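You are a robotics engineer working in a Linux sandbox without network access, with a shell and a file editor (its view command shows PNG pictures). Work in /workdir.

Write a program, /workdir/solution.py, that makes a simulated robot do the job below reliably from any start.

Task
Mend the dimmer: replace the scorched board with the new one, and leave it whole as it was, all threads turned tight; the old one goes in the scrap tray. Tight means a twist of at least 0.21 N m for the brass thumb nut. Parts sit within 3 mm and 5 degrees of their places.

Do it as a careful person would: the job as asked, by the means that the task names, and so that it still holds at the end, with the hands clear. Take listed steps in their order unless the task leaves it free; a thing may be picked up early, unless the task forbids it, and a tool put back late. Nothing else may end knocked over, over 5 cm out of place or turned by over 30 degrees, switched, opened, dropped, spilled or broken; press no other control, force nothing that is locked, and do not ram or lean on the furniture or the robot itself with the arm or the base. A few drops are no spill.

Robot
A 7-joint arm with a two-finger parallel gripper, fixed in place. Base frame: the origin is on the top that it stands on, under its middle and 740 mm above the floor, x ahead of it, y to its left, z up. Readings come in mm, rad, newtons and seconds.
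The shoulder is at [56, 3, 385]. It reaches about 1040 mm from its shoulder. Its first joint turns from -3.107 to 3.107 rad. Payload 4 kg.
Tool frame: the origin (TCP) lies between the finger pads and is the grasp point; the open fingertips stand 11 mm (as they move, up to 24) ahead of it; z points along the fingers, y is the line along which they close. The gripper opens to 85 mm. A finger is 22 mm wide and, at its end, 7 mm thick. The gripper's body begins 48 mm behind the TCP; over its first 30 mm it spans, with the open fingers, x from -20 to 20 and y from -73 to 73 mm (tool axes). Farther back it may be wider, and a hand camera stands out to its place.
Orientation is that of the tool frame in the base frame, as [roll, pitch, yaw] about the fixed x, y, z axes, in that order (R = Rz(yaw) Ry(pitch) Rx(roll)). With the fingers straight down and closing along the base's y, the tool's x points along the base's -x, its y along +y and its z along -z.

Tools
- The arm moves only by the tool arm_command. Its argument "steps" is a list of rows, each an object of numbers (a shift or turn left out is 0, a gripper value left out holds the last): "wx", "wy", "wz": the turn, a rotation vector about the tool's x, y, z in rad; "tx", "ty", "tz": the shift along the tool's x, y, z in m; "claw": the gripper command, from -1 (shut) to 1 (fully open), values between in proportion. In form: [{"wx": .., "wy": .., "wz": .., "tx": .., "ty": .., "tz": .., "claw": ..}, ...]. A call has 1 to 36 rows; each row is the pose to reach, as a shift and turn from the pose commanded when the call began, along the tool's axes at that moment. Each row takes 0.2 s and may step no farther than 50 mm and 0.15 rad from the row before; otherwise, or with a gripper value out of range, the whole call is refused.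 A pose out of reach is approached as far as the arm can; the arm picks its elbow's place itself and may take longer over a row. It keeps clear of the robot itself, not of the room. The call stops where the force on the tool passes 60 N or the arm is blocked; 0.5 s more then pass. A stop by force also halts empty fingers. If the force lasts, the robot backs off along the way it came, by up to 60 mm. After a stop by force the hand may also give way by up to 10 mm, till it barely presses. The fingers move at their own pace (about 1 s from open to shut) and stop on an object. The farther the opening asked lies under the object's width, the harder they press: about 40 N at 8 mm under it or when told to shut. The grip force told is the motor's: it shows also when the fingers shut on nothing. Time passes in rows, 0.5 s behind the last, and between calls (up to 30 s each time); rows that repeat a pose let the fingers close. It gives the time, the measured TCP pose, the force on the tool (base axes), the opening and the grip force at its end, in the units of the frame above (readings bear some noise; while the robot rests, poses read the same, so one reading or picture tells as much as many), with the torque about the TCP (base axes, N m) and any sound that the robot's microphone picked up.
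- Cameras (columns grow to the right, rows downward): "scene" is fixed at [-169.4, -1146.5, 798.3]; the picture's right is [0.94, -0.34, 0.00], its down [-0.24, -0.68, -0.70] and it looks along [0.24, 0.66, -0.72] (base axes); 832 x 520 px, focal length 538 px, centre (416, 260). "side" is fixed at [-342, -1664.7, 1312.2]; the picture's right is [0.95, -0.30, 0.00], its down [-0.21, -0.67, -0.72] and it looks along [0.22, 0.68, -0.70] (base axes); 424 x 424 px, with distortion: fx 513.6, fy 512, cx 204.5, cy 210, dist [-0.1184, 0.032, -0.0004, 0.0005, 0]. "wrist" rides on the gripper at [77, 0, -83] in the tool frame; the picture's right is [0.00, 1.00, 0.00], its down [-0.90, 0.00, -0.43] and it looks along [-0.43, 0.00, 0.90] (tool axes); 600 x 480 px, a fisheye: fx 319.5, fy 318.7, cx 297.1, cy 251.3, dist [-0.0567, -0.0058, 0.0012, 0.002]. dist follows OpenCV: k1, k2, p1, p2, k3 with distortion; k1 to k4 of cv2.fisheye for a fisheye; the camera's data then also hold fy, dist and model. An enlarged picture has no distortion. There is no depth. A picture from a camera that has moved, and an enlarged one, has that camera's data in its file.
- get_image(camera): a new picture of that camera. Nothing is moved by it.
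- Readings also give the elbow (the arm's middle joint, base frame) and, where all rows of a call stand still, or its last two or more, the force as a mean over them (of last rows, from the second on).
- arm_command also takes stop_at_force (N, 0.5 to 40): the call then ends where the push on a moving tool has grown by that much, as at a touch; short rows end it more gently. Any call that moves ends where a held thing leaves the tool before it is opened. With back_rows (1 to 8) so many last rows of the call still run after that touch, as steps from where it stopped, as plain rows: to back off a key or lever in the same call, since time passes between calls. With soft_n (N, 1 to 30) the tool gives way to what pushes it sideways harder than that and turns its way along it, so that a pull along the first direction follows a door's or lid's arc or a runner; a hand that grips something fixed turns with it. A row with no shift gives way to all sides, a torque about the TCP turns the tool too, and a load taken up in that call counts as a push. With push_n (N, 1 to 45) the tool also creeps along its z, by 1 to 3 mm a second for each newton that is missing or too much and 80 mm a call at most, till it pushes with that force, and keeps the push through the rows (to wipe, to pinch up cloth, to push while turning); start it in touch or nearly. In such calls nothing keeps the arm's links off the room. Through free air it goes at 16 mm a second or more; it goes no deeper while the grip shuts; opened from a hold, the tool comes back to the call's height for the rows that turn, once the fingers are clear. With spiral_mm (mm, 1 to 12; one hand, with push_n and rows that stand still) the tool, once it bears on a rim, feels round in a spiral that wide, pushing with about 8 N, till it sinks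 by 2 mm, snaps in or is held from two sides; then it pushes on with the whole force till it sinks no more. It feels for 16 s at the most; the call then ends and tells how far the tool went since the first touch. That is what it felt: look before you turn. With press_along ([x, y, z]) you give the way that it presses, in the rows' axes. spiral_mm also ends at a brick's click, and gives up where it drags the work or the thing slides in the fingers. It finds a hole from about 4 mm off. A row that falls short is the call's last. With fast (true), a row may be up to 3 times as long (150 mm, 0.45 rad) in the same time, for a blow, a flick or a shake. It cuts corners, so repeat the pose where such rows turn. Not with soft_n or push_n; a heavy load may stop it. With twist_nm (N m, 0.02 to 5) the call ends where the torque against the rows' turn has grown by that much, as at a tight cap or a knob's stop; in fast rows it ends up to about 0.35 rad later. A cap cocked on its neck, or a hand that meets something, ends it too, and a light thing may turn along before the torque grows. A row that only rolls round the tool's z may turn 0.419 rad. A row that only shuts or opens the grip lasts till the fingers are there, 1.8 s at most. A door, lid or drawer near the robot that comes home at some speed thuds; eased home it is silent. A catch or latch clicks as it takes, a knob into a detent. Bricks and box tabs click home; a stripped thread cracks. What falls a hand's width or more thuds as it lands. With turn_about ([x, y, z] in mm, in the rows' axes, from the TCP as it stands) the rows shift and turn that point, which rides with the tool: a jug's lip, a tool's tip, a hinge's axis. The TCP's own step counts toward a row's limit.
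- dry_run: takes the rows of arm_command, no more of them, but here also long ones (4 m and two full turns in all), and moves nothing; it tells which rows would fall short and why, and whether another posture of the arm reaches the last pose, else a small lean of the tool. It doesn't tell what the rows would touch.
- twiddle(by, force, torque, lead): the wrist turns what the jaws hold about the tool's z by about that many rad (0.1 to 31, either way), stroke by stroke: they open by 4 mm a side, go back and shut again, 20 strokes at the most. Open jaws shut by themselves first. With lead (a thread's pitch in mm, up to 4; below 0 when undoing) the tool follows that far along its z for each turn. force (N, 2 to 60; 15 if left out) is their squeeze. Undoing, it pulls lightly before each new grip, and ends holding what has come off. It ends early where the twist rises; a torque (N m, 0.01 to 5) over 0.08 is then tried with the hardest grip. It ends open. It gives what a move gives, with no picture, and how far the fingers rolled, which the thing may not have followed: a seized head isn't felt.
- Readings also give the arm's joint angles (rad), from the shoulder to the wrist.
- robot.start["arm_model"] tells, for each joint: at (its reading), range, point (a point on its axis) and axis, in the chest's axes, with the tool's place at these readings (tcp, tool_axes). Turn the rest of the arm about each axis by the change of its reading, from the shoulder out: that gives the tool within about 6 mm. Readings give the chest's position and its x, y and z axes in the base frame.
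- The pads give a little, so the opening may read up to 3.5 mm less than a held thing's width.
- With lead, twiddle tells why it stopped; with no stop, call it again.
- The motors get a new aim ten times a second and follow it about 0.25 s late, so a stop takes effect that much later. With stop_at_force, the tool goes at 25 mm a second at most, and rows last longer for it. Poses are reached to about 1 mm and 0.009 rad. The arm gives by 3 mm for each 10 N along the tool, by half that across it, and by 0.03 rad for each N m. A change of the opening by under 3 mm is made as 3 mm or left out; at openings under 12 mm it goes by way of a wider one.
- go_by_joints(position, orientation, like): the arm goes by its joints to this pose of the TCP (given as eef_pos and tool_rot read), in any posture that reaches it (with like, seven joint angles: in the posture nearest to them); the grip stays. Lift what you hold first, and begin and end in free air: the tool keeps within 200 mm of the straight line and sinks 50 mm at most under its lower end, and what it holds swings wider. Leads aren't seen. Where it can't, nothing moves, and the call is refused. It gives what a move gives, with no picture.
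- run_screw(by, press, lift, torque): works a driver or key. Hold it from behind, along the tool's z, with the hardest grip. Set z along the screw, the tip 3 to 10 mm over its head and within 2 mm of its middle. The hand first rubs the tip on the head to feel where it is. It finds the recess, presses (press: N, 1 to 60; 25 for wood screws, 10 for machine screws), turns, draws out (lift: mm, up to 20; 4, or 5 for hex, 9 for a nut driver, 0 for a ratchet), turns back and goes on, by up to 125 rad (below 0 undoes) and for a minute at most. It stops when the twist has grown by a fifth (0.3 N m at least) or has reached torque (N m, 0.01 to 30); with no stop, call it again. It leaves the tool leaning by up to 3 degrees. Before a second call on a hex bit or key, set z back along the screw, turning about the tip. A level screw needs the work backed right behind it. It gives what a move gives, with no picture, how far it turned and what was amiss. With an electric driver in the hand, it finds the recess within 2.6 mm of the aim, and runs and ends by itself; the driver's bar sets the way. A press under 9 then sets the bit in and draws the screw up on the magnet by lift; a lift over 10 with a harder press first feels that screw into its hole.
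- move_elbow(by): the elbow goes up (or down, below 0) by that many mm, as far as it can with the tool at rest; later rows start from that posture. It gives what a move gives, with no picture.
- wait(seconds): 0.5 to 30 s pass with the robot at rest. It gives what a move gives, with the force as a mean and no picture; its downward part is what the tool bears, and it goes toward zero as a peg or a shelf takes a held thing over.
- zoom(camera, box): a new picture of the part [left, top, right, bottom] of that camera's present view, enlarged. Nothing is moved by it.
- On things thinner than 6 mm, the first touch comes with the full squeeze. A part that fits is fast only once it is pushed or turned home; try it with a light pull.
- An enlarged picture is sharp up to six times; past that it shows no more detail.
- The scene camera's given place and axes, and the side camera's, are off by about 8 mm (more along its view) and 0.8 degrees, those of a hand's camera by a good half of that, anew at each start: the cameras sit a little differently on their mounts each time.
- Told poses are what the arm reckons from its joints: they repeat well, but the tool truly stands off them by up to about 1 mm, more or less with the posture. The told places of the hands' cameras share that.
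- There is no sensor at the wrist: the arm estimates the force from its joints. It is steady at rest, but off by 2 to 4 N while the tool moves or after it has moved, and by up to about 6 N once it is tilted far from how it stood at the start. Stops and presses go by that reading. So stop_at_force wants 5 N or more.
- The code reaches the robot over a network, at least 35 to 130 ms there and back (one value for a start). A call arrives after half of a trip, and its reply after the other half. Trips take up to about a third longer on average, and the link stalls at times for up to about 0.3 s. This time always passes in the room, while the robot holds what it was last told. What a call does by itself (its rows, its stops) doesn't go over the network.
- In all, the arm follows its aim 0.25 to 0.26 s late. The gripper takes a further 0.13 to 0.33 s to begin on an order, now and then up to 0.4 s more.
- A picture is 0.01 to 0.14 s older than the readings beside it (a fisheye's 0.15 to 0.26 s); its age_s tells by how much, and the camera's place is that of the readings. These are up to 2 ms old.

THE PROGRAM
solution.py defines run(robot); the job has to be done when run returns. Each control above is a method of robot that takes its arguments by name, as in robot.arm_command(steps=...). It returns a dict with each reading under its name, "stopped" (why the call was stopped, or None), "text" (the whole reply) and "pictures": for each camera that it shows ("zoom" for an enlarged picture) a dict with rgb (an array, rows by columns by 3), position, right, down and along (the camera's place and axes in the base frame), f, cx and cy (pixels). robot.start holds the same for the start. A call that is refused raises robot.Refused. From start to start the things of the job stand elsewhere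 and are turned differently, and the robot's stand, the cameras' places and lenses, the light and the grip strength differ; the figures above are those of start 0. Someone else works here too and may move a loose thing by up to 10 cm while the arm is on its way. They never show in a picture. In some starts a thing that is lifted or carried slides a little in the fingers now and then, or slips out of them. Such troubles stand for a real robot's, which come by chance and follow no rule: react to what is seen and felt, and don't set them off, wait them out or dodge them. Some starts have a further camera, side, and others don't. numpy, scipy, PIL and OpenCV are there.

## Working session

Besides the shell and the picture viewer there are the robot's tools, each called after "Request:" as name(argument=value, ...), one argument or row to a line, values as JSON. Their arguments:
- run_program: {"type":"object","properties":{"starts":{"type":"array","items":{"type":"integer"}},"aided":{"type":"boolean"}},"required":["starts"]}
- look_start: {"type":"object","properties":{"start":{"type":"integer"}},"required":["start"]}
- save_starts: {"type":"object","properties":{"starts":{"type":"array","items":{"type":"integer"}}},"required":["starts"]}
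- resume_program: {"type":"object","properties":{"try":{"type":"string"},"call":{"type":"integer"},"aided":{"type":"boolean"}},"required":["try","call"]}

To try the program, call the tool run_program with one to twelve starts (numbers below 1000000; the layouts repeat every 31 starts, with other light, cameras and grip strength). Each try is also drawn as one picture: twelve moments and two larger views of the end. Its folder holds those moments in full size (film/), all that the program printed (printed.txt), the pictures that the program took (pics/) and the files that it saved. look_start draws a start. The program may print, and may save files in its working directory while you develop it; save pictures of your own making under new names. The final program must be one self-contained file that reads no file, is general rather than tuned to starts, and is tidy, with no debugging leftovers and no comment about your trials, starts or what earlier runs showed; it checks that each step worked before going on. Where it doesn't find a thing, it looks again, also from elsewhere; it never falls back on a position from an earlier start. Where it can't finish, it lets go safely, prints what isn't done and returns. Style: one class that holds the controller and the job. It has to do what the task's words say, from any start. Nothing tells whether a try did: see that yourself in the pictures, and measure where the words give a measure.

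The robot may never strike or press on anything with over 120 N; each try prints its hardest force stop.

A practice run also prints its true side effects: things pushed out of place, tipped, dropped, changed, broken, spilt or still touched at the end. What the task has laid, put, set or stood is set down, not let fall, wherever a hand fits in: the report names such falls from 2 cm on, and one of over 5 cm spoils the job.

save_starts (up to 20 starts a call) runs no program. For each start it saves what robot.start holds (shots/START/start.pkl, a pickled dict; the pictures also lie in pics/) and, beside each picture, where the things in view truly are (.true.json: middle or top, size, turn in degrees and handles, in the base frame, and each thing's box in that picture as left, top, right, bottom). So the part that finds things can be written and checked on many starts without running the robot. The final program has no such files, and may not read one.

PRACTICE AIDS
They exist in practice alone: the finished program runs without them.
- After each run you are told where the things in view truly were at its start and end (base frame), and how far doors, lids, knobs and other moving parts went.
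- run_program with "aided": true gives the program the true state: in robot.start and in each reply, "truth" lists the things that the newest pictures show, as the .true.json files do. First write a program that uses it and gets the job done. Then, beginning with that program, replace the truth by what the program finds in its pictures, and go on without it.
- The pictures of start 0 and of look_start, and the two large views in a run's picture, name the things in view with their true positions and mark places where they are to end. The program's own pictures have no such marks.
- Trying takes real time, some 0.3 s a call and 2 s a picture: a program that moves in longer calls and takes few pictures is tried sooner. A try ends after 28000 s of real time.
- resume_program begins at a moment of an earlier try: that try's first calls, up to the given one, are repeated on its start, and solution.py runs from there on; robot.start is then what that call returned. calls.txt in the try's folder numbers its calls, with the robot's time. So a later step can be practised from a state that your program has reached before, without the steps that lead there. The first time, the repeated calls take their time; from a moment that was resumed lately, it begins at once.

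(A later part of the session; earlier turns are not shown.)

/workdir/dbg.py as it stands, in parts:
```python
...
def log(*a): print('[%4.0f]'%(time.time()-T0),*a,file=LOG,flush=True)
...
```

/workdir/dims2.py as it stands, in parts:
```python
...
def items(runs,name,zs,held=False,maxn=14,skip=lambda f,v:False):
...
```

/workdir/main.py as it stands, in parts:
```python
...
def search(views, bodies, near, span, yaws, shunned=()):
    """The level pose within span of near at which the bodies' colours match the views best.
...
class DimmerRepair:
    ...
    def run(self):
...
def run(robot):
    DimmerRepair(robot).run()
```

Request:
run_program(
  starts=[122,123,124,125,126,127,128,129,130,131,132,133],
)

```text
start 122: the program ran to its end; ended at 1038 s after 562 calls; force stops 0; side effects: none; picture: runs/046_start122/film.png
truly, at the start (base frame, mm): dimmer chassis middle [381.0, -481.0, 57.0], turned 136.0 degrees; new board middle [292.0, -621.0, 24.0], turned 168.0 degrees; vented cover middle [381.0, -481.0, 72.0], turned 136.0 degrees; brass thumb nut middle [449.0, -547.0, 103.0], turned 136.0 degrees; brass thumb nut middle [314.0, -415.0, 103.0], turned 136.0 degrees; scrap top [93.0, -281.0, 4.0], turned -123.0 degrees
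truly, at the end (base frame, mm): dimmer chassis middle [381.0, -481.0, 57.0], turned 136.0 degrees; new board middle [382.0, -481.0, 54.0], turned 136.0 degrees; vented cover middle [382.0, -481.0, 72.0], turned 136.0 degrees; brass thumb nut middle [448.0, -547.0, 103.0], turned -102.0 degrees; brass thumb nut middle [314.0, -415.0, 103.0], turned -70.0 degrees; scorched board middle [93.0, -282.0, 28.0], turned 57.0 degrees; scrap top [93.0, -281.0, 4.0], turned -123.0 degrees; scrap tray middle [93.0, -281.0, 13.0], turned -123.0 degrees; leaflet middle [-54.0, -584.0, 133.0], turned 133.0 degrees
The dimmer is mended.

start 123: the program ran to its end; ended at 1008 s after 576 calls; force stops 0; side effects: none; picture: runs/046_start123/film.png
truly, at the start (base frame, mm): dimmer chassis middle [452.0, 8.0, 57.0], turned 11.0 degrees; new board middle [243.0, 21.0, 24.0], turned 66.0 degrees; vented cover middle [452.0, 8.0, 72.0], turned 11.0 degrees; brass thumb nut middle [360.0, -11.0, 103.0], turned 11.0 degrees; brass thumb nut middle [544.0, 26.0, 103.0], turned 11.0 degrees; scrap top [720.0, 42.0, 4.0], turned -20.0 degrees
truly, at the end (base frame, mm): dimmer chassis middle [451.0, 8.0, 57.0], turned 11.0 degrees; new board middle [452.0, 8.0, 54.0], turned 11.0 degrees; vented cover middle [452.0, 8.0, 72.0], turned 11.0 degrees; brass thumb nut middle [359.0, -10.0, 103.0], turned -98.0 degrees; brass thumb nut middle [544.0, 26.0, 103.0], turned 46.0 degrees; scorched board middle [721.0, 41.0, 28.0], turned -20.0 degrees; scrap top [720.0, 42.0, 4.0], turned -20.0 degrees; scrap tray middle [720.0, 42.0, 13.0], turned -20.0 degrees; leaflet middle [598.0, 317.0, 133.0], turned 4.0 degrees
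The dimmer is mended.

start 124: the program ran to its end; ended at 1093 s after 606 calls; force stops 0; side effects: none; picture: runs/046_start124/film.png
truly, at the start (base frame, mm): dimmer chassis middle [43.0, -326.0, 57.0], turned -61.0 degrees; new board middle [237.0, -263.0, 24.0], turned -89.0 degrees; vented cover middle [43.0, -326.0, 72.0], turned -61.0 degrees; brass thumb nut middle [-3.0, -244.0, 103.0], turned -61.0 degrees; brass thumb nut middle [89.0, -408.0, 103.0], turned -61.0 degrees; scrap top [160.0, -775.0, 4.0], turned -101.0 degrees; leaflet middle [404.0, -512.0, 133.0], turned -84.0 degrees
truly, at the end (base frame, mm): dimmer chassis middle [44.0, -325.0, 57.0], turned -61.0 degrees; new board middle [43.0, -325.0, 54.0], turned -61.0 degrees; vented cover middle [43.0, -326.0, 72.0], turned -61.0 degrees; brass thumb nut middle [-2.0, -243.0, 103.0], turned -44.0 degrees; brass thumb nut middle [90.0, -407.0, 103.0], turned -133.0 degrees; scorched board middle [160.0, -775.0, 28.0], turned -101.0 degrees; scrap top [160.0, -775.0, 4.0], turned -101.0 degrees; leaflet middle [404.0, -512.0, 133.0], turned -84.0 degrees; scrap tray middle [160.0, -775.0, 13.0], turned -101.0 degrees
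Trouble: the cover does not show where it should.
The dimmer is mended.

start 125: the program ran to its end; ended at 1068 s after 554 calls; force stops 0; side effects: none; picture: runs/046_start125/film.png
truly, at the start (base frame, mm): dimmer chassis middle [406.0, -481.0, 57.0], turned 146.0 degrees; new board middle [168.0, -467.0, 24.0], turned -14.0 degrees; vented cover middle [406.0, -481.0, 72.0], turned 146.0 degrees; brass thumb nut middle [484.0, -533.0, 103.0], turned 146.0 degrees; brass thumb nut middle [328.0, -429.0, 103.0], turned 146.0 degrees; scrap top [14.0, -279.0, 4.0], turned 153.0 degrees; leaflet middle [-63.0, -611.0, 133.0], turned 134.0 degrees; scrap tray middle [14.0, -279.0, 13.0], turned 153.0 degrees; masking tape middle [-284.0, -361.0, 13.0], turned 135.0 degrees
truly, at the end (base frame, mm): dimmer chassis middle [406.0, -481.0, 57.0], turned 146.0 degrees; new board middle [406.0, -482.0, 54.0], turned 146.0 degrees; vented cover middle [406.0, -482.0, 72.0], turned 146.0 degrees; brass thumb nut middle [484.0, -533.0, 103.0], turned -169.0 degrees; brass thumb nut middle [328.0, -429.0, 103.0], turned -76.0 degrees; scorched board middle [10.0, -278.0, 28.0], turned -27.0 degrees; scrap top [14.0, -279.0, 4.0], turned 153.0 degrees; scrap tray middle [14.0, -279.0, 13.0], turned 153.0 degrees; leaflet middle [-63.0, -611.0, 133.0], turned 134.0 degrees
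The dimmer is mended.

start 126: the program ran to its end; ended at 1001 s after 536 calls; force stops 0; side effects: none; picture: runs/046_start126/film.png
truly, at the start (base frame, mm): dimmer chassis middle [449.0, 469.0, 57.0], turned -147.0 degrees; new board middle [551.0, 330.0, 24.0], turned -128.0 degrees; vented cover middle [448.0, 469.0, 72.0], turned -147.0 degrees; brass thumb nut middle [527.0, 521.0, 103.0], turned -147.0 degrees; brass thumb nut middle [370.0, 418.0, 103.0], turned -147.0 degrees; scrap top [323.0, 147.0, 4.0], turned 25.0 degrees; scrap tray middle [323.0, 147.0, 13.0], turned 25.0 degrees
truly, at the end (base frame, mm): dimmer chassis middle [449.0, 469.0, 57.0], turned -147.0 degrees; new board middle [449.0, 470.0, 54.0], turned -147.0 degrees; vented cover middle [449.0, 470.0, 72.0], turned -147.0 degrees; brass thumb nut middle [527.0, 521.0, 103.0], turned 44.0 degrees; brass thumb nut middle [370.0, 418.0, 103.0], turned -20.0 degrees; scorched board middle [324.0, 149.0, 28.0], turned -154.0 degrees; scrap top [323.0, 147.0, 4.0], turned 25.0 degrees; scrap tray middle [323.0, 147.0, 13.0], turned 25.0 degrees; leaflet middle [503.0, 29.0, 133.0], turned -132.0 degrees
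The dimmer is mended.

start 127: the program ran to its end; ended at 1238 s after 633 calls; force stops 0; side effects: none; picture: runs/046_start127/film.png
truly, at the start (base frame, mm): dimmer chassis middle [383.0, -17.0, 57.0], turned -9.0 degrees; new board middle [204.0, 160.0, 24.0], turned 14.0 degrees; vented cover middle [383.0, -17.0, 72.0], turned -9.0 degrees; brass thumb nut middle [290.0, -3.0, 103.0], turned -9.0 degrees; brass thumb nut middle [476.0, -31.0, 103.0], turned -9.0 degrees; scrap top [666.0, -35.0, 4.0], turned 4.0 degrees; scrap tray middle [666.0, -35.0, 13.0], turned 4.0 degrees; leaflet middle [437.0, 352.0, 133.0], turned 8.0 degrees
truly, at the end (base frame, mm): dimmer chassis middle [383.0, -17.0, 57.0], turned -9.0 degrees; new board middle [383.0, -17.0, 54.0], turned -9.0 degrees; vented cover middle [383.0, -17.0, 72.0], turned -9.0 degrees; brass thumb nut middle [290.0, -2.0, 103.0], turned 13.0 degrees; brass thumb nut middle [475.0, -32.0, 103.0], turned -49.0 degrees; scorched board middle [667.0, -35.0, 28.0], turned 4.0 degrees; scrap top [666.0, -35.0, 4.0], turned 4.0 degrees; scrap tray middle [666.0, -35.0, 13.0], turned 4.0 degrees; leaflet middle [437.0, 352.0, 133.0], turned 8.0 degrees
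Trouble: the fingers missed the bar.
The dimmer is mended.

start 128: the program ran to its end; ended at 1028 s after 550 calls; force stops 0; side effects: none; picture: runs/046_start128/film.png
truly, at the start (base frame, mm): dimmer chassis middle [398.0, 60.0, 57.0], turned -29.0 degrees; new board middle [182.0, 117.0, 24.0], turned -93.0 degrees; vented cover middle [398.0, 60.0, 72.0], turned -29.0 degrees; brass thumb nut middle [316.0, 106.0, 103.0], turned -29.0 degrees; brass thumb nut middle [480.0, 14.0, 103.0], turned -29.0 degrees; scrap top [735.0, 123.0, 4.0], turned -6.0 degrees; scrap tray middle [735.0, 123.0, 13.0], turned -6.0 degrees
truly, at the end (base frame, mm): dimmer chassis middle [398.0, 60.0, 57.0], turned -29.0 degrees; new board middle [397.0, 59.0, 54.0], turned -29.0 degrees; vented cover middle [398.0, 60.0, 72.0], turned -30.0 degrees; brass thumb nut middle [316.0, 106.0, 103.0], turned -84.0 degrees; brass thumb nut middle [479.0, 14.0, 103.0], turned 23.0 degrees; scorched board middle [736.0, 122.0, 28.0], turned -6.0 degrees; scrap top [735.0, 123.0, 4.0], turned -6.0 degrees; scrap tray middle [735.0, 123.0, 13.0], turned -6.0 degrees; leaflet middle [371.0, 397.0, 133.0], turned -9.0 degrees
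The dimmer is mended.

start 129: the program ran to its end; ended at 980 s after 560 calls; force stops 0; side effects: none; picture: runs/046_start129/film.png
truly, at the start (base frame, mm): dimmer chassis middle [449.0, 78.0, 57.0], turned -54.0 degrees; new board middle [264.0, 70.0, 24.0], turned -79.0 degrees; vented cover middle [449.0, 78.0, 72.0], turned -54.0 degrees; brass thumb nut middle [394.0, 154.0, 103.0], turned -54.0 degrees; brass thumb nut middle [504.0, 2.0, 103.0], turned -54.0 degrees; scrap top [706.0, 120.0, 4.0], turned 8.0 degrees; scrap tray middle [706.0, 120.0, 13.0], turned 8.0 degrees; leaflet middle [467.0, 442.0, 133.0], turned -3.0 degrees
truly, at the end (base frame, mm): dimmer chassis middle [448.0, 77.0, 57.0], turned -54.0 degrees; new board middle [448.0, 78.0, 54.0], turned -54.0 degrees; vented cover middle [449.0, 77.0, 72.0], turned -54.0 degrees; brass thumb nut middle [393.0, 153.0, 103.0], turned -103.0 degrees; brass thumb nut middle [503.0, 1.0, 103.0], turned 59.0 degrees; scorched board middle [708.0, 121.0, 28.0], turned 8.0 degrees; scrap top [706.0, 120.0, 4.0], turned 8.0 degrees; scrap tray middle [706.0, 120.0, 13.0], turned 8.0 degrees
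Trouble: the cover does not show where it should.
The dimmer is mended.

start 130: the program ran to its end; ended at 992 s after 545 calls; force stops 0; side effects: none; picture: runs/046_start130/film.png
truly, at the start (base frame, mm): dimmer chassis middle [464.0, 76.0, 57.0], turned -45.0 degrees; new board middle [211.0, 64.0, 24.0], turned 86.0 degrees; vented cover middle [464.0, 76.0, 72.0], turned -45.0 degrees; brass thumb nut middle [396.0, 141.0, 103.0], turned -45.0 degrees; brass thumb nut middle [531.0, 10.0, 103.0], turned -45.0 degrees; scrap top [767.0, 110.0, 4.0], turned -25.0 degrees; scrap tray middle [767.0, 110.0, 13.0], turned -25.0 degrees; leaflet middle [541.0, 445.0, 133.0], turned 7.0 degrees
truly, at the end (base frame, mm): dimmer chassis middle [463.0, 75.0, 57.0], turned -45.0 degrees; new board middle [463.0, 75.0, 54.0], turned -45.0 degrees; vented cover middle [464.0, 75.0, 72.0], turned -45.0 degrees; brass thumb nut middle [396.0, 141.0, 103.0], turned 3.0 degrees; brass thumb nut middle [530.0, 9.0, 103.0], turned 84.0 degrees; scorched board middle [768.0, 111.0, 28.0], turned -25.0 degrees; scrap top [767.0, 110.0, 4.0], turned -25.0 degrees; scrap tray middle [767.0, 110.0, 13.0], turned -25.0 degrees; leaflet middle [541.0, 445.0, 133.0], turned 7.0 degrees
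The dimmer is mended.

start 131: the program ran to its end; ended at 892 s after 502 calls; force stops 0; side effects: none; picture: runs/046_start131/film.png
truly, at the start (base frame, mm): dimmer chassis middle [133.0, -655.0, 57.0], turned 75.0 degrees; new board middle [-41.0, -676.0, 24.0], turned 125.0 degrees; vented cover middle [133.0, -655.0, 72.0], turned 75.0 degrees; brass thumb nut middle [108.0, -746.0, 103.0], turned 75.0 degrees; brass thumb nut middle [157.0, -564.0, 103.0], turned 75.0 degrees; scrap top [92.0, -249.0, 4.0], turned -85.0 degrees; leaflet middle [-244.0, -450.0, 133.0], turned 96.0 degrees; scrap tray middle [92.0, -249.0, 13.0], turned -85.0 degrees; masking tape middle [-256.0, -55.0, 13.0], turned 90.0 degrees
truly, at the end (base frame, mm): dimmer chassis middle [133.0, -655.0, 57.0], turned 75.0 degrees; new board middle [133.0, -655.0, 54.0], turned 75.0 degrees; vented cover middle [132.0, -654.0, 72.0], turned 75.0 degrees; brass thumb nut middle [99.0, -458.0, 8.0], turned -153.0 degrees; brass thumb nut middle [-9.0, -603.0, 8.0], turned 62.0 degrees; scorched board middle [92.0, -250.0, 28.0], turned 95.0 degrees; scrap top [92.0, -249.0, 4.0], turned -85.0 degrees; scrap tray middle [92.0, -249.0, 13.0], turned -85.0 degrees; leaflet middle [-244.0, -450.0, 133.0], turned 96.0 degrees
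Trouble: the stud does not show where it should.
Trouble: the stud does not show where it should.
Trouble: the stud does not show where it should.
Trouble: the stud does not show where it should.
Trouble: the stud does not show where it should.
Trouble: the stud does not show where it should.
Trouble: the stud does not show where it should.
Trouble: the stud does not show where it should.
Not done: put the first nut in; put the second nut in.

start 132: the program ran to its end; ended at 971 s after 525 calls; force stops 0; side effects: none; picture: runs/046_start132/film.png
truly, at the start (base frame, mm): dimmer chassis middle [324.0, 517.0, 57.0], turned -153.0 degrees; new board middle [405.0, 361.0, 24.0], turned -162.0 degrees; vented cover middle [324.0, 517.0, 72.0], turned -153.0 degrees; brass thumb nut middle [408.0, 559.0, 103.0], turned -153.0 degrees; brass thumb nut middle [240.0, 474.0, 103.0], turned -153.0 degrees; scrap top [142.0, 296.0, 4.0], turned 120.0 degrees; scrap tray middle [142.0, 296.0, 13.0], turned 120.0 degrees; leaflet middle [409.0, 92.0, 133.0], turned -134.0 degrees
truly, at the end (base frame, mm): dimmer chassis middle [324.0, 517.0, 57.0], turned -153.0 degrees; new board middle [325.0, 517.0, 54.0], turned -153.0 degrees; vented cover middle [323.0, 517.0, 72.0], turned -153.0 degrees; brass thumb nut middle [408.0, 559.0, 103.0], turned 113.0 degrees; brass thumb nut middle [240.0, 474.0, 103.0], turned -173.0 degrees; scorched board middle [142.0, 297.0, 28.0], turned -60.0 degrees; scrap top [142.0, 296.0, 4.0], turned 120.0 degrees; scrap tray middle [142.0, 296.0, 13.0], turned 120.0 degrees; leaflet middle [409.0, 92.0, 133.0], turned -134.0 degrees
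The dimmer is mended.

start 133: the program ran to its end; ended at 985 s after 537 calls; force stops 0; side effects: none; picture: runs/046_start133/film.png
truly, at the start (base frame, mm): dimmer chassis middle [495.0, 111.0, 57.0], turned -30.0 degrees; new board middle [261.0, 239.0, 24.0], turned 22.0 degrees; vented cover middle [495.0, 111.0, 72.0], turned -30.0 degrees; brass thumb nut middle [413.0, 158.0, 103.0], turned -30.0 degrees; brass thumb nut middle [576.0, 64.0, 103.0], turned -30.0 degrees; scrap top [807.0, 135.0, 4.0], turned -27.0 degrees
truly, at the end (base frame, mm): dimmer chassis middle [494.0, 110.0, 57.0], turned -30.0 degrees; new board middle [494.0, 110.0, 54.0], turned -30.0 degrees; vented cover middle [495.0, 110.0, 72.0], turned -30.0 degrees; brass thumb nut middle [413.0, 157.0, 103.0], turned -59.0 degrees; brass thumb nut middle [575.0, 63.0, 103.0], turned 14.0 degrees; scorched board middle [795.0, 140.0, 28.0], turned -27.0 degrees; scrap top [807.0, 135.0, 4.0], turned -27.0 degrees; scrap tray middle [807.0, 135.0, 13.0], turned -27.0 degrees; leaflet middle [592.0, 379.0, 133.0], turned -4.0 degrees
The dimmer is mended.
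```

```bash
cd /workdir; ls runs/046_start131 runs/046_start131/pics | tail -60 | tr '\n' ' '; echo; grep -n -E "zoom|get_image" runs/046_start131/calls.txt | tail -40 | cut -c1-150; tail -75 runs/046_start131/calls.txt | head -30 | cut -c1-160
```

```text
477_zoom.json 477_zoom.png 478_wrist.json 478_wrist.png 482_zoom.json 482_zoom.png 483_zoom.json 483_zoom.png 487_zoom.json 487_zoom.png 488_wrist.json 488_wrist.png 491_zoom.json 491_zoom.png 492_zoom.json 492_zoom.png 496_zoom.json 496_zoom.png 497_wrist.json 497_wrist.png 500_zoom.json 500_zoom.png 501_zoom.json 501_zoom.png 505_zoom.json 505_zoom.png 506_wrist.json 506_wrist.png 509_zoom.json 509_zoom.png 510_zoom.json 510_zoom.png 515_zoom.json 515_zoom.png 516_wrist.json 516_wrist.png 519_zoom.json 519_zoom.png 520_zoom.json 520_zoom.png 524_zoom.json 524_zoom.png 525_wrist.json 525_wrist.png 528_zoom.json 528_zoom.png 529_zoom.json 529_zoom.png 533_zoom.json 533_zoom.png 534_wrist.json 534_wrist.png 537_zoom.json 537_zoom.png 538_zoom.json 538_zoom.png 543_zoom.json 543_zoom.png 552_zoom.json 552_zoom.png 
388:388 733.7 s get_image
397:397 748.3 s get_image
402:402 759.7 s get_image
405:405 763.6 s zoom
409:409 768.0 s zoom
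415:415 774.1 s zoom
419:419 781.1 s zoom
420:420 781.2 s get_image
423:423 785.9 s zoom
424:424 786.1 s zoom
428:428 792.7 s zoom
429:429 792.8 s get_image
432:432 797.4 s zoom
433:433 797.6 s zoom
437:437 805.0 s zoom
438:438 805.1 s get_image
441:441 810.0 s zoom
442:442 810.3 s zoom
446:446 817.0 s zoom
447:447 817.1 s get_image
450:450 821.9 s zoom
451:451 822.1 s zoom
455:455 828.8 s zoom
456:456 828.9 s get_image
459:459 833.5 s zoom
460:460 833.7 s zoom
464:464 840.1 s zoom
465:465 840.2 s get_image
468:468 845.0 s zoom
469:469 845.2 s zoom
473:473 851.8 s zoom
474:474 851.9 s get_image
477:477 856.7 s zoom
478:478 857.0 s zoom
482:482 863.7 s zoom
483:483 863.8 s get_image
486:486 868.4 s zoom
487:487 868.7 s zoom
492:492 878.6 s zoom
500:500 888.4 s zoom
428 792.7 s zoom
429 792.8 s get_image
430 796.2 s arm_command
431 797.3 s wait
432 797.4 s zoom
433 797.6 s zoom
434 799.9 s arm_command
435 803.7 s arm_command
436 805.0 s wait
437 805.0 s zoom
438 805.1 s get_image
439 808.9 s arm_command
440 810.0 s wait
441 810.0 s zoom
442 810.3 s zoom
443 812.7 s arm_command
444 815.8 s arm_command
445 816.9 s wait
446 817.0 s zoom
447 817.1 s get_image
448 820.7 s arm_command
449 821.8 s wait
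450 821.9 s zoom
451 822.1 s zoom
452 824.6 s arm_command
453 827.7 s arm_command
454 828.7 s wait
455 828.8 s zoom
456 828.9 s get_image
457 832.3 s arm_command
```

View /workdir/runs/046_start131/film.png

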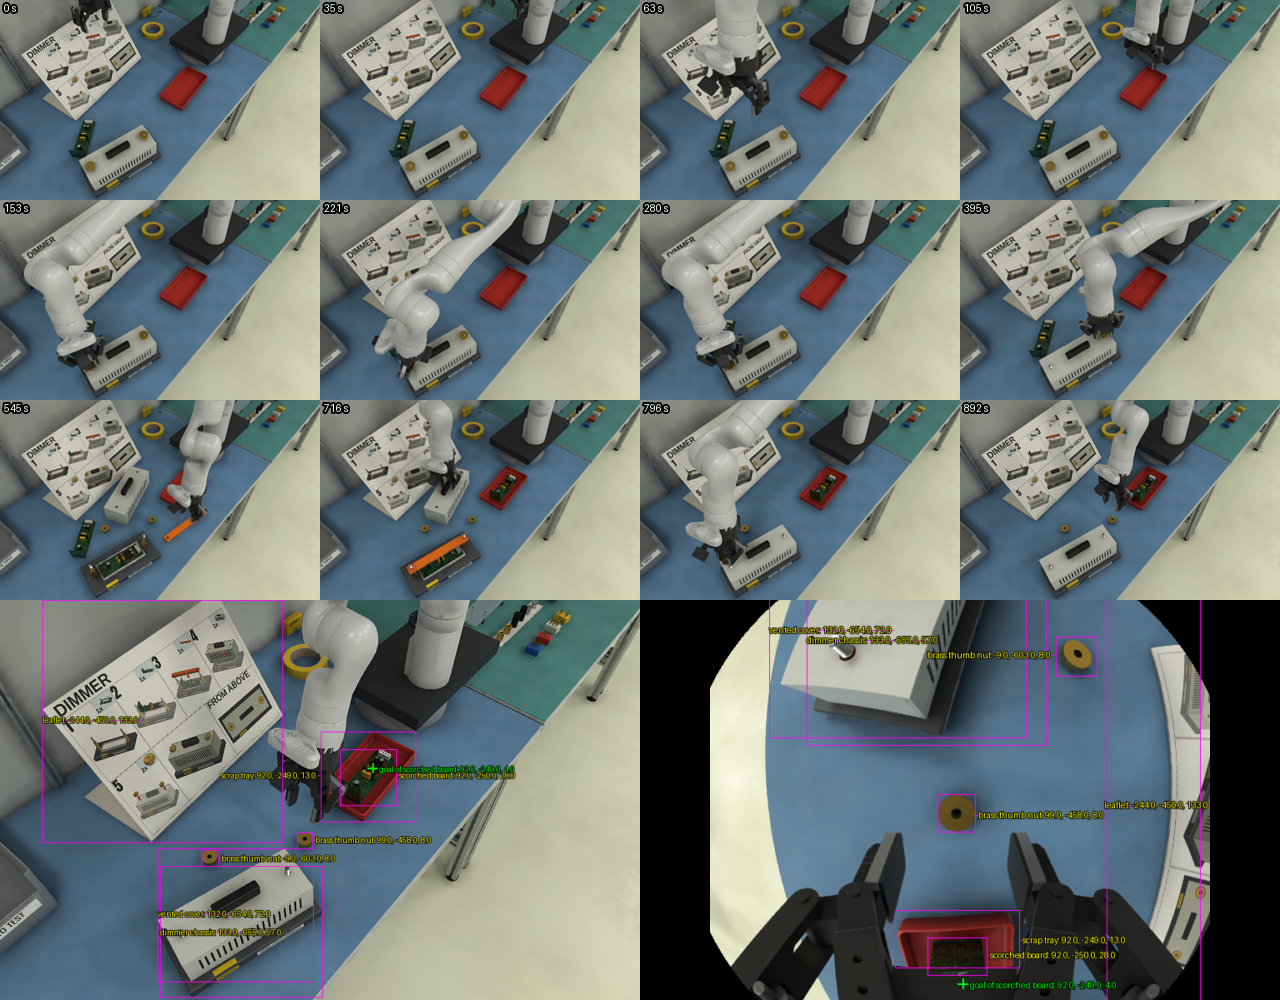

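```bash
cd /workdir && ls runs/046_start131/pics/*.png | sed 's/.*\///' | awk -F_ '$1>425 && $1<485' | tr '\n' ' '; cat dv.py | head -60; cat mont.py
```

```text
429_wrist.png 433_zoom.png 436_wrist.png 445_wrist.png 451_wrist.png 454_zoom.png 458_zoom.png 464_zoom.png 468_zoom.png 469_wrist.png 472_zoom.png 473_zoom.png 477_zoom.png 478_wrist.png 482_zoom.png 483_zoom.png """dev helpers for the new run format"""
import pickle,glob,json,os,sys
from main import *
from mont import mont
np.set_printoptions(suppress=True,linewidth=200,precision=2)
def xyy(T): return np.r_[T[:3,3],np.degrees(heading(T))]
def load(run,n,mount=None):
    d=pickle.load(open('runs/%s/p%03d.pkl'%(run,n),'rb'))
    p=dict(d['pic']); p['rgb']=cv2.imdecode(p['rgb'],1)
    v=make_view(p,d['mount'] if mount is None else mount); v.d=d; v.rgb=p['rgb']; v.tool=d['tool']; v.id=n
    blank_out(v,v.tool,hand(d['gap'])[:7]); return v
def fits(run):
    out=[]
    with open('runs/%s/fits.pkl'%run,'rb') as f:
        while True:
            try: out.append(pickle.load(f))
            except EOFError: return out
def draw(v,f=None,w=600,txt=''):
    im=np.ascontiguousarray(v.rgb[:,:,::-1]).copy(); scale=w/im.shape[1]
    cs,_=cv2.findContours(v.usable,cv2.RETR_LIST,cv2.CHAIN_APPROX_SIMPLE); cv2.drawContours(im,cs,-1,(255,255,0),1)
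    im=cv2.resize(im,None,fx=scale,fy=scale,interpolation=cv2.INTER_CUBIC if scale>1 else cv2.INTER_AREA)
    for g in ([] if f is None else f if isinstance(f,list) else [f]):
      if hasattr(g,'edges'):
        for u,ok in zip(project(v,carry(g.pose,g.edges[:,:3])),g.found):
            cv2.circle(im,tuple(int(x) for x in ((u+.5)*scale-.5)*16),18,(255,0,255) if ok else (0,0,255),-1,cv2.LINE_AA,4)
      txt+=' %.2f'%g.quality
    cv2.putText(im,'%s'%v.id+txt,(6,22),0,.7,(0,255,255),2)
    return im
def refit(run,f):
    v=load(run,f['id']); b=f['bodies'] if f['name']=='?' else SHAPES[{'nut':'first nut','board':'old board'}.get(f['name'],f['name'])]
    return v,fit([v],b,f['prior'],f['doubt'],f['reach'],f['others'],f['pivot'])
def showfits(run,ids,cols=3,w=600):
    ims=[]; F=fits(run)
    for i in ids:
        fs=[f for f in F if f['id']==i]
        if fs: rs=[refit(run,f) for f in fs]; ims.append(draw(rs[0][0],[r[1] for r in rs],w))
        else: ims.append(draw(load(run,i),None,w))
    mont(ims,cols,'v/a.png',w)
def topmap(S,extra=()):
    g=S['ground']; im=np.zeros(g.shape+(3,),np.uint8); im[S['bench']]=(70,70,70); im[S['mat']]=(140,90,50)
    h=stamp(g.copy(),[(S['at'][n],b) for n in S['at'] for b in SHAPES[n]]+[(flat(),b) for b in STAND],0)
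    im[h>0]=cv2.applyColorMap(np.clip(h*.85,0,255).astype(np.uint8),cv2.COLORMAP_TURBO)[h>0]
    for p in extra: cv2.circle(im,tuple(int(c) for c in cells(np.array(p[:3],float))[::-1]),4,(255,255,255),-1)
    return im
if __name__=='__main__':
    showfits(sys.argv[1],[int(x) for x in sys.argv[4:]],int(sys.argv[2]),int(sys.argv[3]))
import sys,pickle,cv2,numpy as np
def load(f):
    if f.endswith('.png'): return cv2.imread(f)
    return np.ascontiguousarray(pickle.load(open(f,'rb'))['pic']['rgb'][:,:,::-1])
def mont(ims,cols,out,w=600):
    h=max(int(i.shape[0]*w/i.shape[1]) for i in ims)
    T=[]
    for i in ims:
        j=cv2.resize(i,(w,int(i.shape[0]*w/i.shape[1])),interpolation=cv2.INTER_AREA); t=np.zeros((h,w,3),np.uint8); t[:j.shape[0]]=j; T.append(t)
    while len(T)%cols: T.append(np.zeros((h,w,3),np.uint8))
    cv2.imwrite(out,np.vstack([np.hstack(T[k:k+cols]) for k in range(0,len(T),cols)]))
if __name__=='__main__':
    d=sys.argv[1]; cols=int(sys.argv[2]); w=int(sys.argv[3])
    mont([load(d+'/'+n+('' if n.endswith('.png') else '.pkl')) for n in sys.argv[4:]],cols,'/workdir/v/a.png',w)
```

```bash
cd /workdir && python mont.py runs/046_start131/pics 3 420 469_wrist.png 472_zoom.png 473_zoom.png 478_wrist.png 482_zoom.png 483_zoom.png; cat runs/046_start131/pics/473_zoom.json
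```

```text
{"position": [120.5, -795.6, 270.1], "right": [-0.9659, -0.2586, -0.0021], "down": [-0.2539, 0.9465, 0.199], "along": [-0.0495, 0.1928, -0.98], "f": 1862.6, "cx": 312.7, "cy": 180.0, "age_s": 0.183}
```

View /workdir/v/a.png

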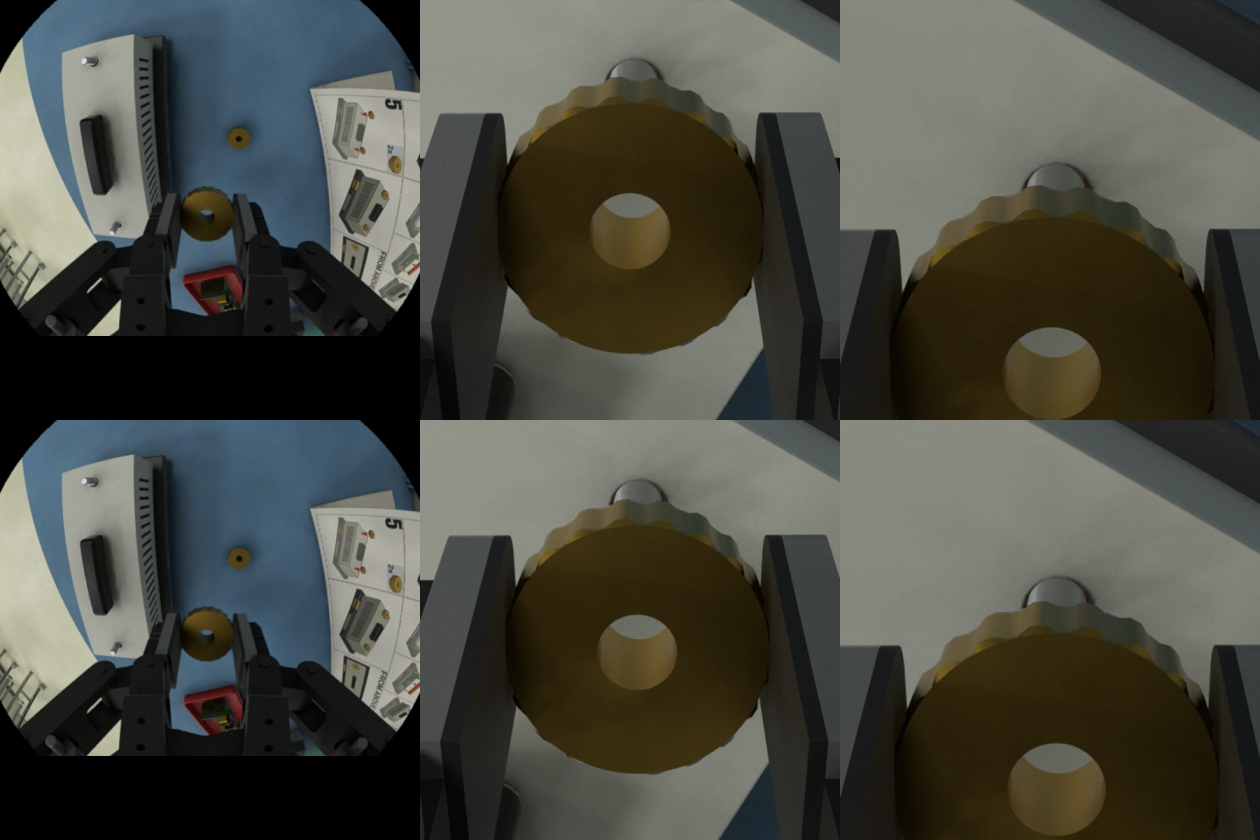

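```bash
cd /workdir && cat > qstat.py <<'E'
import glob,re,sys,collections,numpy as np
R=collections.defaultdict(list)
for f in sorted(sum((glob.glob('runs/%s/log.txt'%a) for a in sys.argv[1:]),[])):
    ctx=''; L=open(f).read().split('\n'); run=f.split('/')[1]; last={}
    for i,l in enumerate(L):
        m=re.match(r'\[ *\d+\] (\w+)',l)
        if m and m.group(1) not in('fit','search'): ctx=m.group(1)
        m=re.search(r'fit p(\d+) (\S+) (HELD)? ?q ([\d.]+) n (\d+)',l)
        if m and ctx not in ('locate_fallen','survey','calibrate'):
            k=(ctx,m.group(2),m.group(3) or '',m.group(1)); last[k]=max(last.get(k,(0,0)),(float(m.group(4)),int(m.group(5))))
    for k,v in last.items(): R[k[:3]].append((v[0],v[1],run[:3]+':'+run[9:]+'/p'+k[3]))
for k in sorted(R):
    v=sorted(R[k]); 
    if len(v)>15: print(k,len(v),'med %.2f nmin %d'%(v[len(v)//2][0],min(x[1] for x in v)),' '.join('%.2f(%d,%s)'%x for x in v[:5]))
E
python qstat.py '039_*' '04[0-5]_*'; sed -n 1,200p dbg.py | grep -n "for name in\|wrap" | head
```

```text
('locate', '?', '') 483 med 0.92 nmin 216 0.17(265,043:107/p062) 0.18(267,043:107/p080) 0.20(267,043:107/p012) 0.23(263,043:107/p044) 0.24(264,043:107/p028)
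('locate', 'bar', '') 203 med 0.95 nmin 77 0.36(77,045:120/p045) 0.58(450,045:114/p042) 0.64(538,045:120/p058) 0.69(939,045:120/p055) 0.71(554,040:70/p046)
('locate', 'bar', 'HELD') 83 med 0.92 nmin 79 0.80(94,042:89/p068) 0.80(108,039:28/p073) 0.84(91,040:68/p076) 0.86(100,040:62/p075) 0.86(111,039:28/p072)
('locate', 'board', '') 242 med 0.85 nmin 286 0.04(333,041:76/p066) 0.20(328,043:100/p071) 0.29(292,044:107/p023) 0.29(328,040:72/p020) 0.36(314,045:112/p044)
('locate', 'board', 'HELD') 140 med 0.86 nmin 167 0.52(241,040:67/p065) 0.55(234,042:88/p060) 0.57(239,040:68/p057) 0.60(230,041:74/p072) 0.63(246,043:105/p063)
('locate', 'chassis', '') 517 med 0.67 nmin 234 0.50(461,042:87/p079) 0.50(471,045:110/p061) 0.51(236,044:107/p086) 0.51(461,042:87/p081) 0.51(481,042:86/p094)
('locate', 'cover', '') 379 med 0.91 nmin 148 0.14(182,041:79/p079) 0.14(182,042:90/p080) 0.26(149,042:87/p010) 0.26(151,042:87/p012) 0.26(151,042:87/p013)
('locate', 'cover', 'HELD') 75 med 0.90 nmin 91 0.73(116,042:87/p089) 0.76(98,041:85/p087) 0.77(102,041:85/p086) 0.79(111,042:88/p076) 0.81(113,041:79/p087)
('locate', 'nut', '') 314 med 0.95 nmin 0 0.00(0,040:72/p099) 0.02(74,040:64/p084) 0.02(74,042:86/p033) 0.02(75,040:72/p101) 0.02(75,045:117/p100)
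('locate', 'nut', 'HELD') 126 med 0.94 nmin 48 0.84(52,042:86/p127) 0.85(51,040:64/p090) 0.86(51,042:94/p080) 0.86(52,041:82/p081) 0.86(52,043:102/p082)
('locate', 'stud', '') 126 med 0.91 nmin 16 0.68(45,042:96/p103) 0.73(23,040:69/p083) 0.81(35,045:120/p107) 0.83(45,039:24/p120) 0.83(45,039:28/p106)
('locate', 'tray', '') 182 med 0.70 nmin 163 0.37(312,043:107/p105) 0.40(312,041:76/p022) 0.47(312,045:113/p020) 0.48(312,041:78/p021) 0.48(312,044:107/p020)
('lowered', 'bar', '') 128 med 0.96 nmin 127 0.83(140,045:118/p043) 0.84(128,041:80/p066) 0.84(140,042:88/p043) 0.85(131,045:113/p070) 0.86(130,042:90/p071)
('lowered', 'board', '') 143 med 0.83 nmin 253 0.47(309,045:112/p093) 0.52(305,041:80/p058) 0.58(290,040:69/p050) 0.59(281,040:68/p058) 0.59(288,043:107/p158)
('lowered', 'cover', '') 128 med 0.92 nmin 120 0.63(134,045:110/p039) 0.70(140,042:87/p048) 0.71(136,042:86/p067) 0.72(135,040:68/p036) 0.73(136,045:121/p037)
('lowered', 'nut', '') 255 med 0.95 nmin 73 0.86(74,043:102/p093) 0.88(74,042:80/p025) 0.88(74,042:90/p095) 0.88(74,043:102/p031) 0.89(74,040:62/p024)
('pick', 'bar', '') 133 med 0.96 nmin 129 0.26(131,045:120/p059) 0.80(140,040:73/p062) 0.81(140,041:82/p062) 0.83(140,042:88/p064) 0.83(140,045:114/p085)
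('pick', 'bar', 'HELD') 198 med 0.91 nmin 62 0.67(62,045:120/p042) 0.75(101,042:87/p051) 0.83(96,042:94/p038) 0.83(106,039:28/p042) 0.83(119,042:90/p043)
('pick', 'board', '') 154 med 0.83 nmin 257 0.01(288,041:76/p064) 0.20(289,043:100/p070) 0.54(300,043:105/p060) 0.57(286,045:114/p061) 0.58(302,040:68/p052)
('pick', 'board', 'HELD') 219 med 0.82 nmin 167 0.54(175,045:110/p049) 0.55(178,041:77/p048) 0.55(241,040:67/p061) 0.58(176,043:108/p045) 0.58(178,042:86/p077)
('pick', 'cover', '') 132 med 0.92 nmin 124 0.15(141,042:90/p076) 0.28(139,041:79/p077) 0.60(135,045:110/p076) 0.71(134,042:86/p110) 0.71(136,042:86/p118)
('pick', 'cover', 'HELD') 194 med 0.85 nmin 94 0.66(116,041:79/p035) 0.68(111,042:86/p119) 0.68(112,040:70/p080) 0.68(120,043:101/p035) 0.71(109,040:73/p072)
('pick', 'nut', '') 150 med 0.95 nmin 73 0.02(74,040:72/p096) 0.02(74,045:117/p099) 0.03(74,042:86/p032) 0.03(75,040:64/p083) 0.42(81,041:80/p128)
('pick', 'nut', 'HELD') 146 med 0.90 nmin 47 0.82(51,043:106/p090) 0.82(52,042:86/p037) 0.82(68,041:81/p030) 0.82(71,039:24/p108) 0.84(52,045:112/p121)
('set_down', 'bar', 'HELD') 64 med 0.92 nmin 85 0.78(119,042:90/p044) 0.87(100,042:89/p040) 0.90(91,043:103/p039) 0.90(97,041:80/p041) 0.90(98,043:99/p040)
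('set_down', 'cover', 'HELD') 64 med 0.91 nmin 100 0.75(114,041:79/p036) 0.80(111,039:17/p036) 0.80(111,045:111/p036) 0.82(101,041:85/p038) 0.82(112,040:62/p034)
('set_down', 'nut', 'HELD') 132 med 0.93 nmin 47 0.81(52,041:82/p025) 0.82(52,042:87/p041) 0.83(54,040:65/p023) 0.83(69,041:80/p094) 0.84(49,045:121/p030)
('take_stance', 'nut', '') 383 med 0.95 nmin 69 0.88(72,041:77/p024) 0.88(74,039:17/p094) 0.89(74,045:112/p028) 0.90(70,040:72/p094) 0.90(71,040:70/p092)
('take_stance', 'nut', 'HELD') 128 med 0.90 nmin 48 0.85(50,045:121/p029) 0.85(51,041:82/p024) 0.85(51,042:94/p022) 0.85(52,043:102/p024) 0.86(49,041:74/p039)
1:"""development wrapper: logs every call and saves pictures with their context"""
```

```bash
cd /workdir && cat dbg.py; grep -c . runs/046_start127/calls.txt; cat runs/046_start127/printed.txt; ls runs/046_start127/pics/*.png | sed 's/.*\///' | tr '\n' ' '
```

```text
"""development wrapper: logs every call and saves pictures with their context"""
import time,pickle,traceback,sys,os,builtins
import numpy as np, cv2
import main as M
np.set_printoptions(suppress=True,linewidth=220,precision=2)
T0=time.time(); LOG=None; JOB=None; N=[0]; TRUTH={}
def log(*a): print('[%4.0f]'%(time.time()-T0),*a,file=LOG,flush=True)
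def xyy(T): return np.r_[T[:3,3],np.degrees(M.heading(T))]
def tilt(T): return np.degrees(np.arccos(min(1,abs(T[2,2]))))
class Spy:
    def __init__(s,r): s.r=r; s.start=r.start; s.Refused=r.Refused; s.n=0; s.truth=r.start.get('truth'); s.t=0
    def __getattr__(s,k):
        f=getattr(s.r,k)
        def g(**kw):
            s.n+=1
            try: r=f(**kw)
            except s.Refused as e: log('REFUSED',k,e); raise
            if r.get('truth'): s.truth=r['truth']
            s.t=r.get('time',s.t)
            if k in('get_image','zoom'): s.pic=list(r['pictures'].values())[0]; s.pic_truth=r.get('truth')
            elif k=='dry_run': log('  #%d dry'%s.n,r['text'][:200].replace('\n',' | '))
            elif k!='wait':
                ex=[x[:150] for x in r['text'].split('\n') if not x.startswith(("joints allow",'time','eef_pos','tool_rot','force:','torque:','finger_gap','grip_force','joint angles','elbow','chest','mean force'))]
                log('  #%d %s'%(s.n,k[:7]),len(kw.get('steps',[])),{a:b for a,b in kw.items() if a!='steps'} or '','t',r['time'],r['eef_pos'],'F',r['force'],'gap',r['finger_gap'],r['grip_force'],'q',np.array(r['joint angles']),ex or '')
            return r
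        return g
def traced(cls,names):
    for n in names:
        if not hasattr(cls,n): continue
        def mk(n,f):
            def g(self,*a,**k):
                log(n,*[xyy(x) if isinstance(x,np.ndarray) and x.shape==(4,4) else x for x in a if isinstance(x,(str,int,float,np.ndarray))])
                try: return f(self,*a,**k)
                except RuntimeError as e: log('!!',n,'raised',e); raise
            return g
        setattr(cls,n,mk(n,getattr(cls,n)))
def install(robot):
    global LOG,JOB
    LOG=open('log.txt','w'); spy=Spy(robot); C=M.DimmerRepair
    traced(C,'survey calibrate reserve locate pick set_down unscrew tighten take_stance put_on take_off back_off rearrange'.split())
    pic=C.picture
    def picture(self,points=None):
        v=pic(self,points); N[0]+=1; v.id=N[0]
        p=dict(spy.pic); p['rgb']=cv2.imencode('.jpg',p['rgb'],[cv2.IMWRITE_JPEG_QUALITY,97,cv2.IMWRITE_JPEG_SAMPLING_FACTOR,cv2.IMWRITE_JPEG_SAMPLING_FACTOR_444])[1]
        pickle.dump(dict(pic=p,tool=v.tool,gap=self.gap,mount=self.mount,at=dict(self.at),held=self.held,hold=self.hold,mounted=set(self.mounted),truth=spy.pic_truth,call=spy.n,more={k:v for k,v in vars(self).items() if k in('grasp','opening','aim','spots','bias','fallen')}),open('p%03d.pkl'%v.id,'wb'))
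        return v
    C.picture=picture
    fit,search=M.fit,M.search
    def fit2(views,bodies,pose,doubt,reach=6,others=(),pivot=None):
        view=views[-1]; t=time.time(); r=fit(views,bodies,pose,doubt,reach,others,pivot)
        name=next((k for k,b in M.SHAPES.items() if b is bodies),'?'); name={'first nut':'nut','old board':'board'}.get(name,name)
        c=M.change_between(pose,r.pose)
        log(' fit p%03d'%view.id,name,'HELD' if pivot is not None else '','q %.2f n %d'%(r.quality,len(getattr(r,'edges',[]))),xyy(r.pose),'change',np.r_[c[:3],np.degrees(c[3:])])
        with open('fits.pkl','ab') as f: pickle.dump(dict(id=view.id,name=name,pose=r.pose,prior=pose,doubt=doubt,reach=reach,others=list(others),pivot=pivot,q=r.quality,bodies=bodies),f)
        return r
    def search2(views,bodies,near,span,*a,**k):
        t=time.time(); p,s=search(views,bodies,near,span,*a,**k); log(' search',[getattr(v,'id',0) for v in views],len(bodies),span,'score %.2f'%s,xyy(p),'was',xyy(near),'%.1fs'%(time.time()-t)); return p,s
    M.fit,M.search=fit2,search2
    low=C.lower
    def low2(self,goal,entry):
        n=self.held; r=low(self,goal,entry); log('lowered',n,entry,r,'gap %.1f'%((self.tool@self.hold)[2,3]-goal[2,3]),xyy(goal)); return r
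    C.lower=low2
    send=C.send
    def send2(self,changes,**o):
        aim=M.nudged(self.aim,changes[-1]); r=send(self,changes,**o); c=M.change_between(aim,self.tool)
        print('          miss',np.r_[aim[:3,:3]@c[:3],1000*aim[:3,:3]@c[3:]].round(1),file=LOG); return r
    C.send=send2
    return spy
def state(job,name='state'):
    pickle.dump({k:v for k,v in vars(job).items() if k not in('robot','lens','views')},open(name+'.pkl','wb'))
def revive(robot,run,n):
    """the job as it stood at picture n of that run (resume at the call printed by callof)"""
    spy=install(robot); j=M.DimmerRepair.__new__(M.DimmerRepair)
    vars(j).update(pickle.load(open('/workdir/runs/%s/state.pkl'%run,'rb')))
    d=pickle.load(open('/workdir/runs/%s/p%03d.pkl'%(run,n),'rb'))
    for k in ('mount','at','held','hold','mounted'): setattr(j,k,d[k])
    j.robot=spy; j.lens=M.make_view(robot.get_image(camera='wrist')['pictures']['wrist'])
    j.note(robot.wait(seconds=0.5)); j.aim=j.tool; j.opening=0 if j.held else round(j.gap)
    if j.held: j.grasp=min(M.grasps(j.held),key=lambda g:np.abs((g.pose@j.hold-np.eye(4))*[100,100,100,1]).sum())
    vars(j).update(d.get('more',{}))
    if not hasattr(j,'fallen') or 'fallen' not in d.get('more',{}): j.fallen=set()
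    if j.held and not hasattr(j.grasp,'makeshift'): j.grasp=min(M.grasps(j.held),key=lambda g:np.abs((g.pose@j.hold-np.eye(4))*[100,100,100,1]).sum())
    return j
def finish(j,names):
    for n in names:
        if not j.persist(j.put_on,n): print('FAILED at',n); break
    else: print('finished')
    state(j)
633
Trouble: the fingers missed the bar.
The dimmer is mended.
000_scene.png 000_side.png 000_wrist.png 001_scene.png 007_wrist.png 011_wrist.png 015_wrist.png 018_wrist.png 022_wrist.png 027_wrist.png 031_wrist.png 034_wrist.png 038_wrist.png 042_zoom.png 043_wrist.png 044_zoom.png 047_zoom.png 051_zoom.png 055_zoom.png 058_zoom.png 062_wrist.png 066_zoom.png 069_zoom.png 073_zoom.png 078_zoom.png 079_wrist.png 081_zoom.png 085_zoom.png 090_zoom.png 140_zoom.png 145_zoom.png 154_zoom.png 159_zoom.png 162_zoom.png 192_zoom.png 198_zoom.png 207_zoom.png 212_zoom.png 216_wrist.png 226_wrist.png 229_wrist.png 235_wrist.png 245_wrist.png 248_zoom.png 253_zoom.png 262_wrist.png 265_wrist.png 270_wrist.png 281_zoom.png 286_zoom.png 290_zoom.png 301_wrist.png 304_wrist.png 309_zoom.png 312_wrist.png 323_zoom.png 326_zoom.png 327_wrist.png 328_zoom.png 331_zoom.png 334_zoom.png 341_zoom.png 348_zoom.png 349_wrist.png 350_wrist.png 351_zoom.png 352_wrist.png 355_zoom.png 362_zoom.png 365_zoom.png 368_zoom.png 371_zoom.png 378_wrist.png 381_zoom.png 382_wrist.png 383_wrist.png 384_zoom.png 385_wrist.png 388_wrist.png 399_zoom.png 403_zoom.png 406_zoom.png 411_zoom.png 424_zoom.png 428_zoom.png 429_wrist.png 432_zoom.png 437_zoom.png 449_wrist.png 453_zoom.png 454_wrist.png 458_wrist.png 468_zoom.png 471_zoom.png 474_zoom.png 478_wrist.png 487_wrist.png 492_zoom.png 495_wrist.png 504_wrist.png 507_zoom.png 511_zoom.png 517_zoom.png 521_zoom.png 522_wrist.png 525_zoom.png 526_zoom.png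 533_zoom.png 536_zoom.png 588_zoom.png 606_zoom.png 609_zoom.png 619_zoom.png 623_zoom.png 624_wrist.png 628_zoom.png 629_zoom.png 639_zoom.png 643_zoom.png 675_zoom.png 
```

```bash
cd /workdir && python mont.py runs/046_start127/pics 4 320 432_zoom.png 437_zoom.png 449_wrist.png 453_zoom.png 454_wrist.png 458_wrist.png 468_zoom.png 471_zoom.png 474_zoom.png 478_wrist.png 487_wrist.png 492_zoom.png && cp v/a.png v/b.png; python mont.py runs/046_start127/pics 4 320 229_wrist.png 235_wrist.png 245_wrist.png 248_zoom.png 253_zoom.png 262_wrist.png 265_wrist.png 270_wrist.png 281_zoom.png 286_zoom.png 290_zoom.png 301_wrist.png; python -c "
import cv2,numpy as np
cv2.imwrite('v/c.png',np.vstack([cv2.imread('v/a.png'),cv2.imread('v/b.png')])[::1])"
```

```text
(no output)
```

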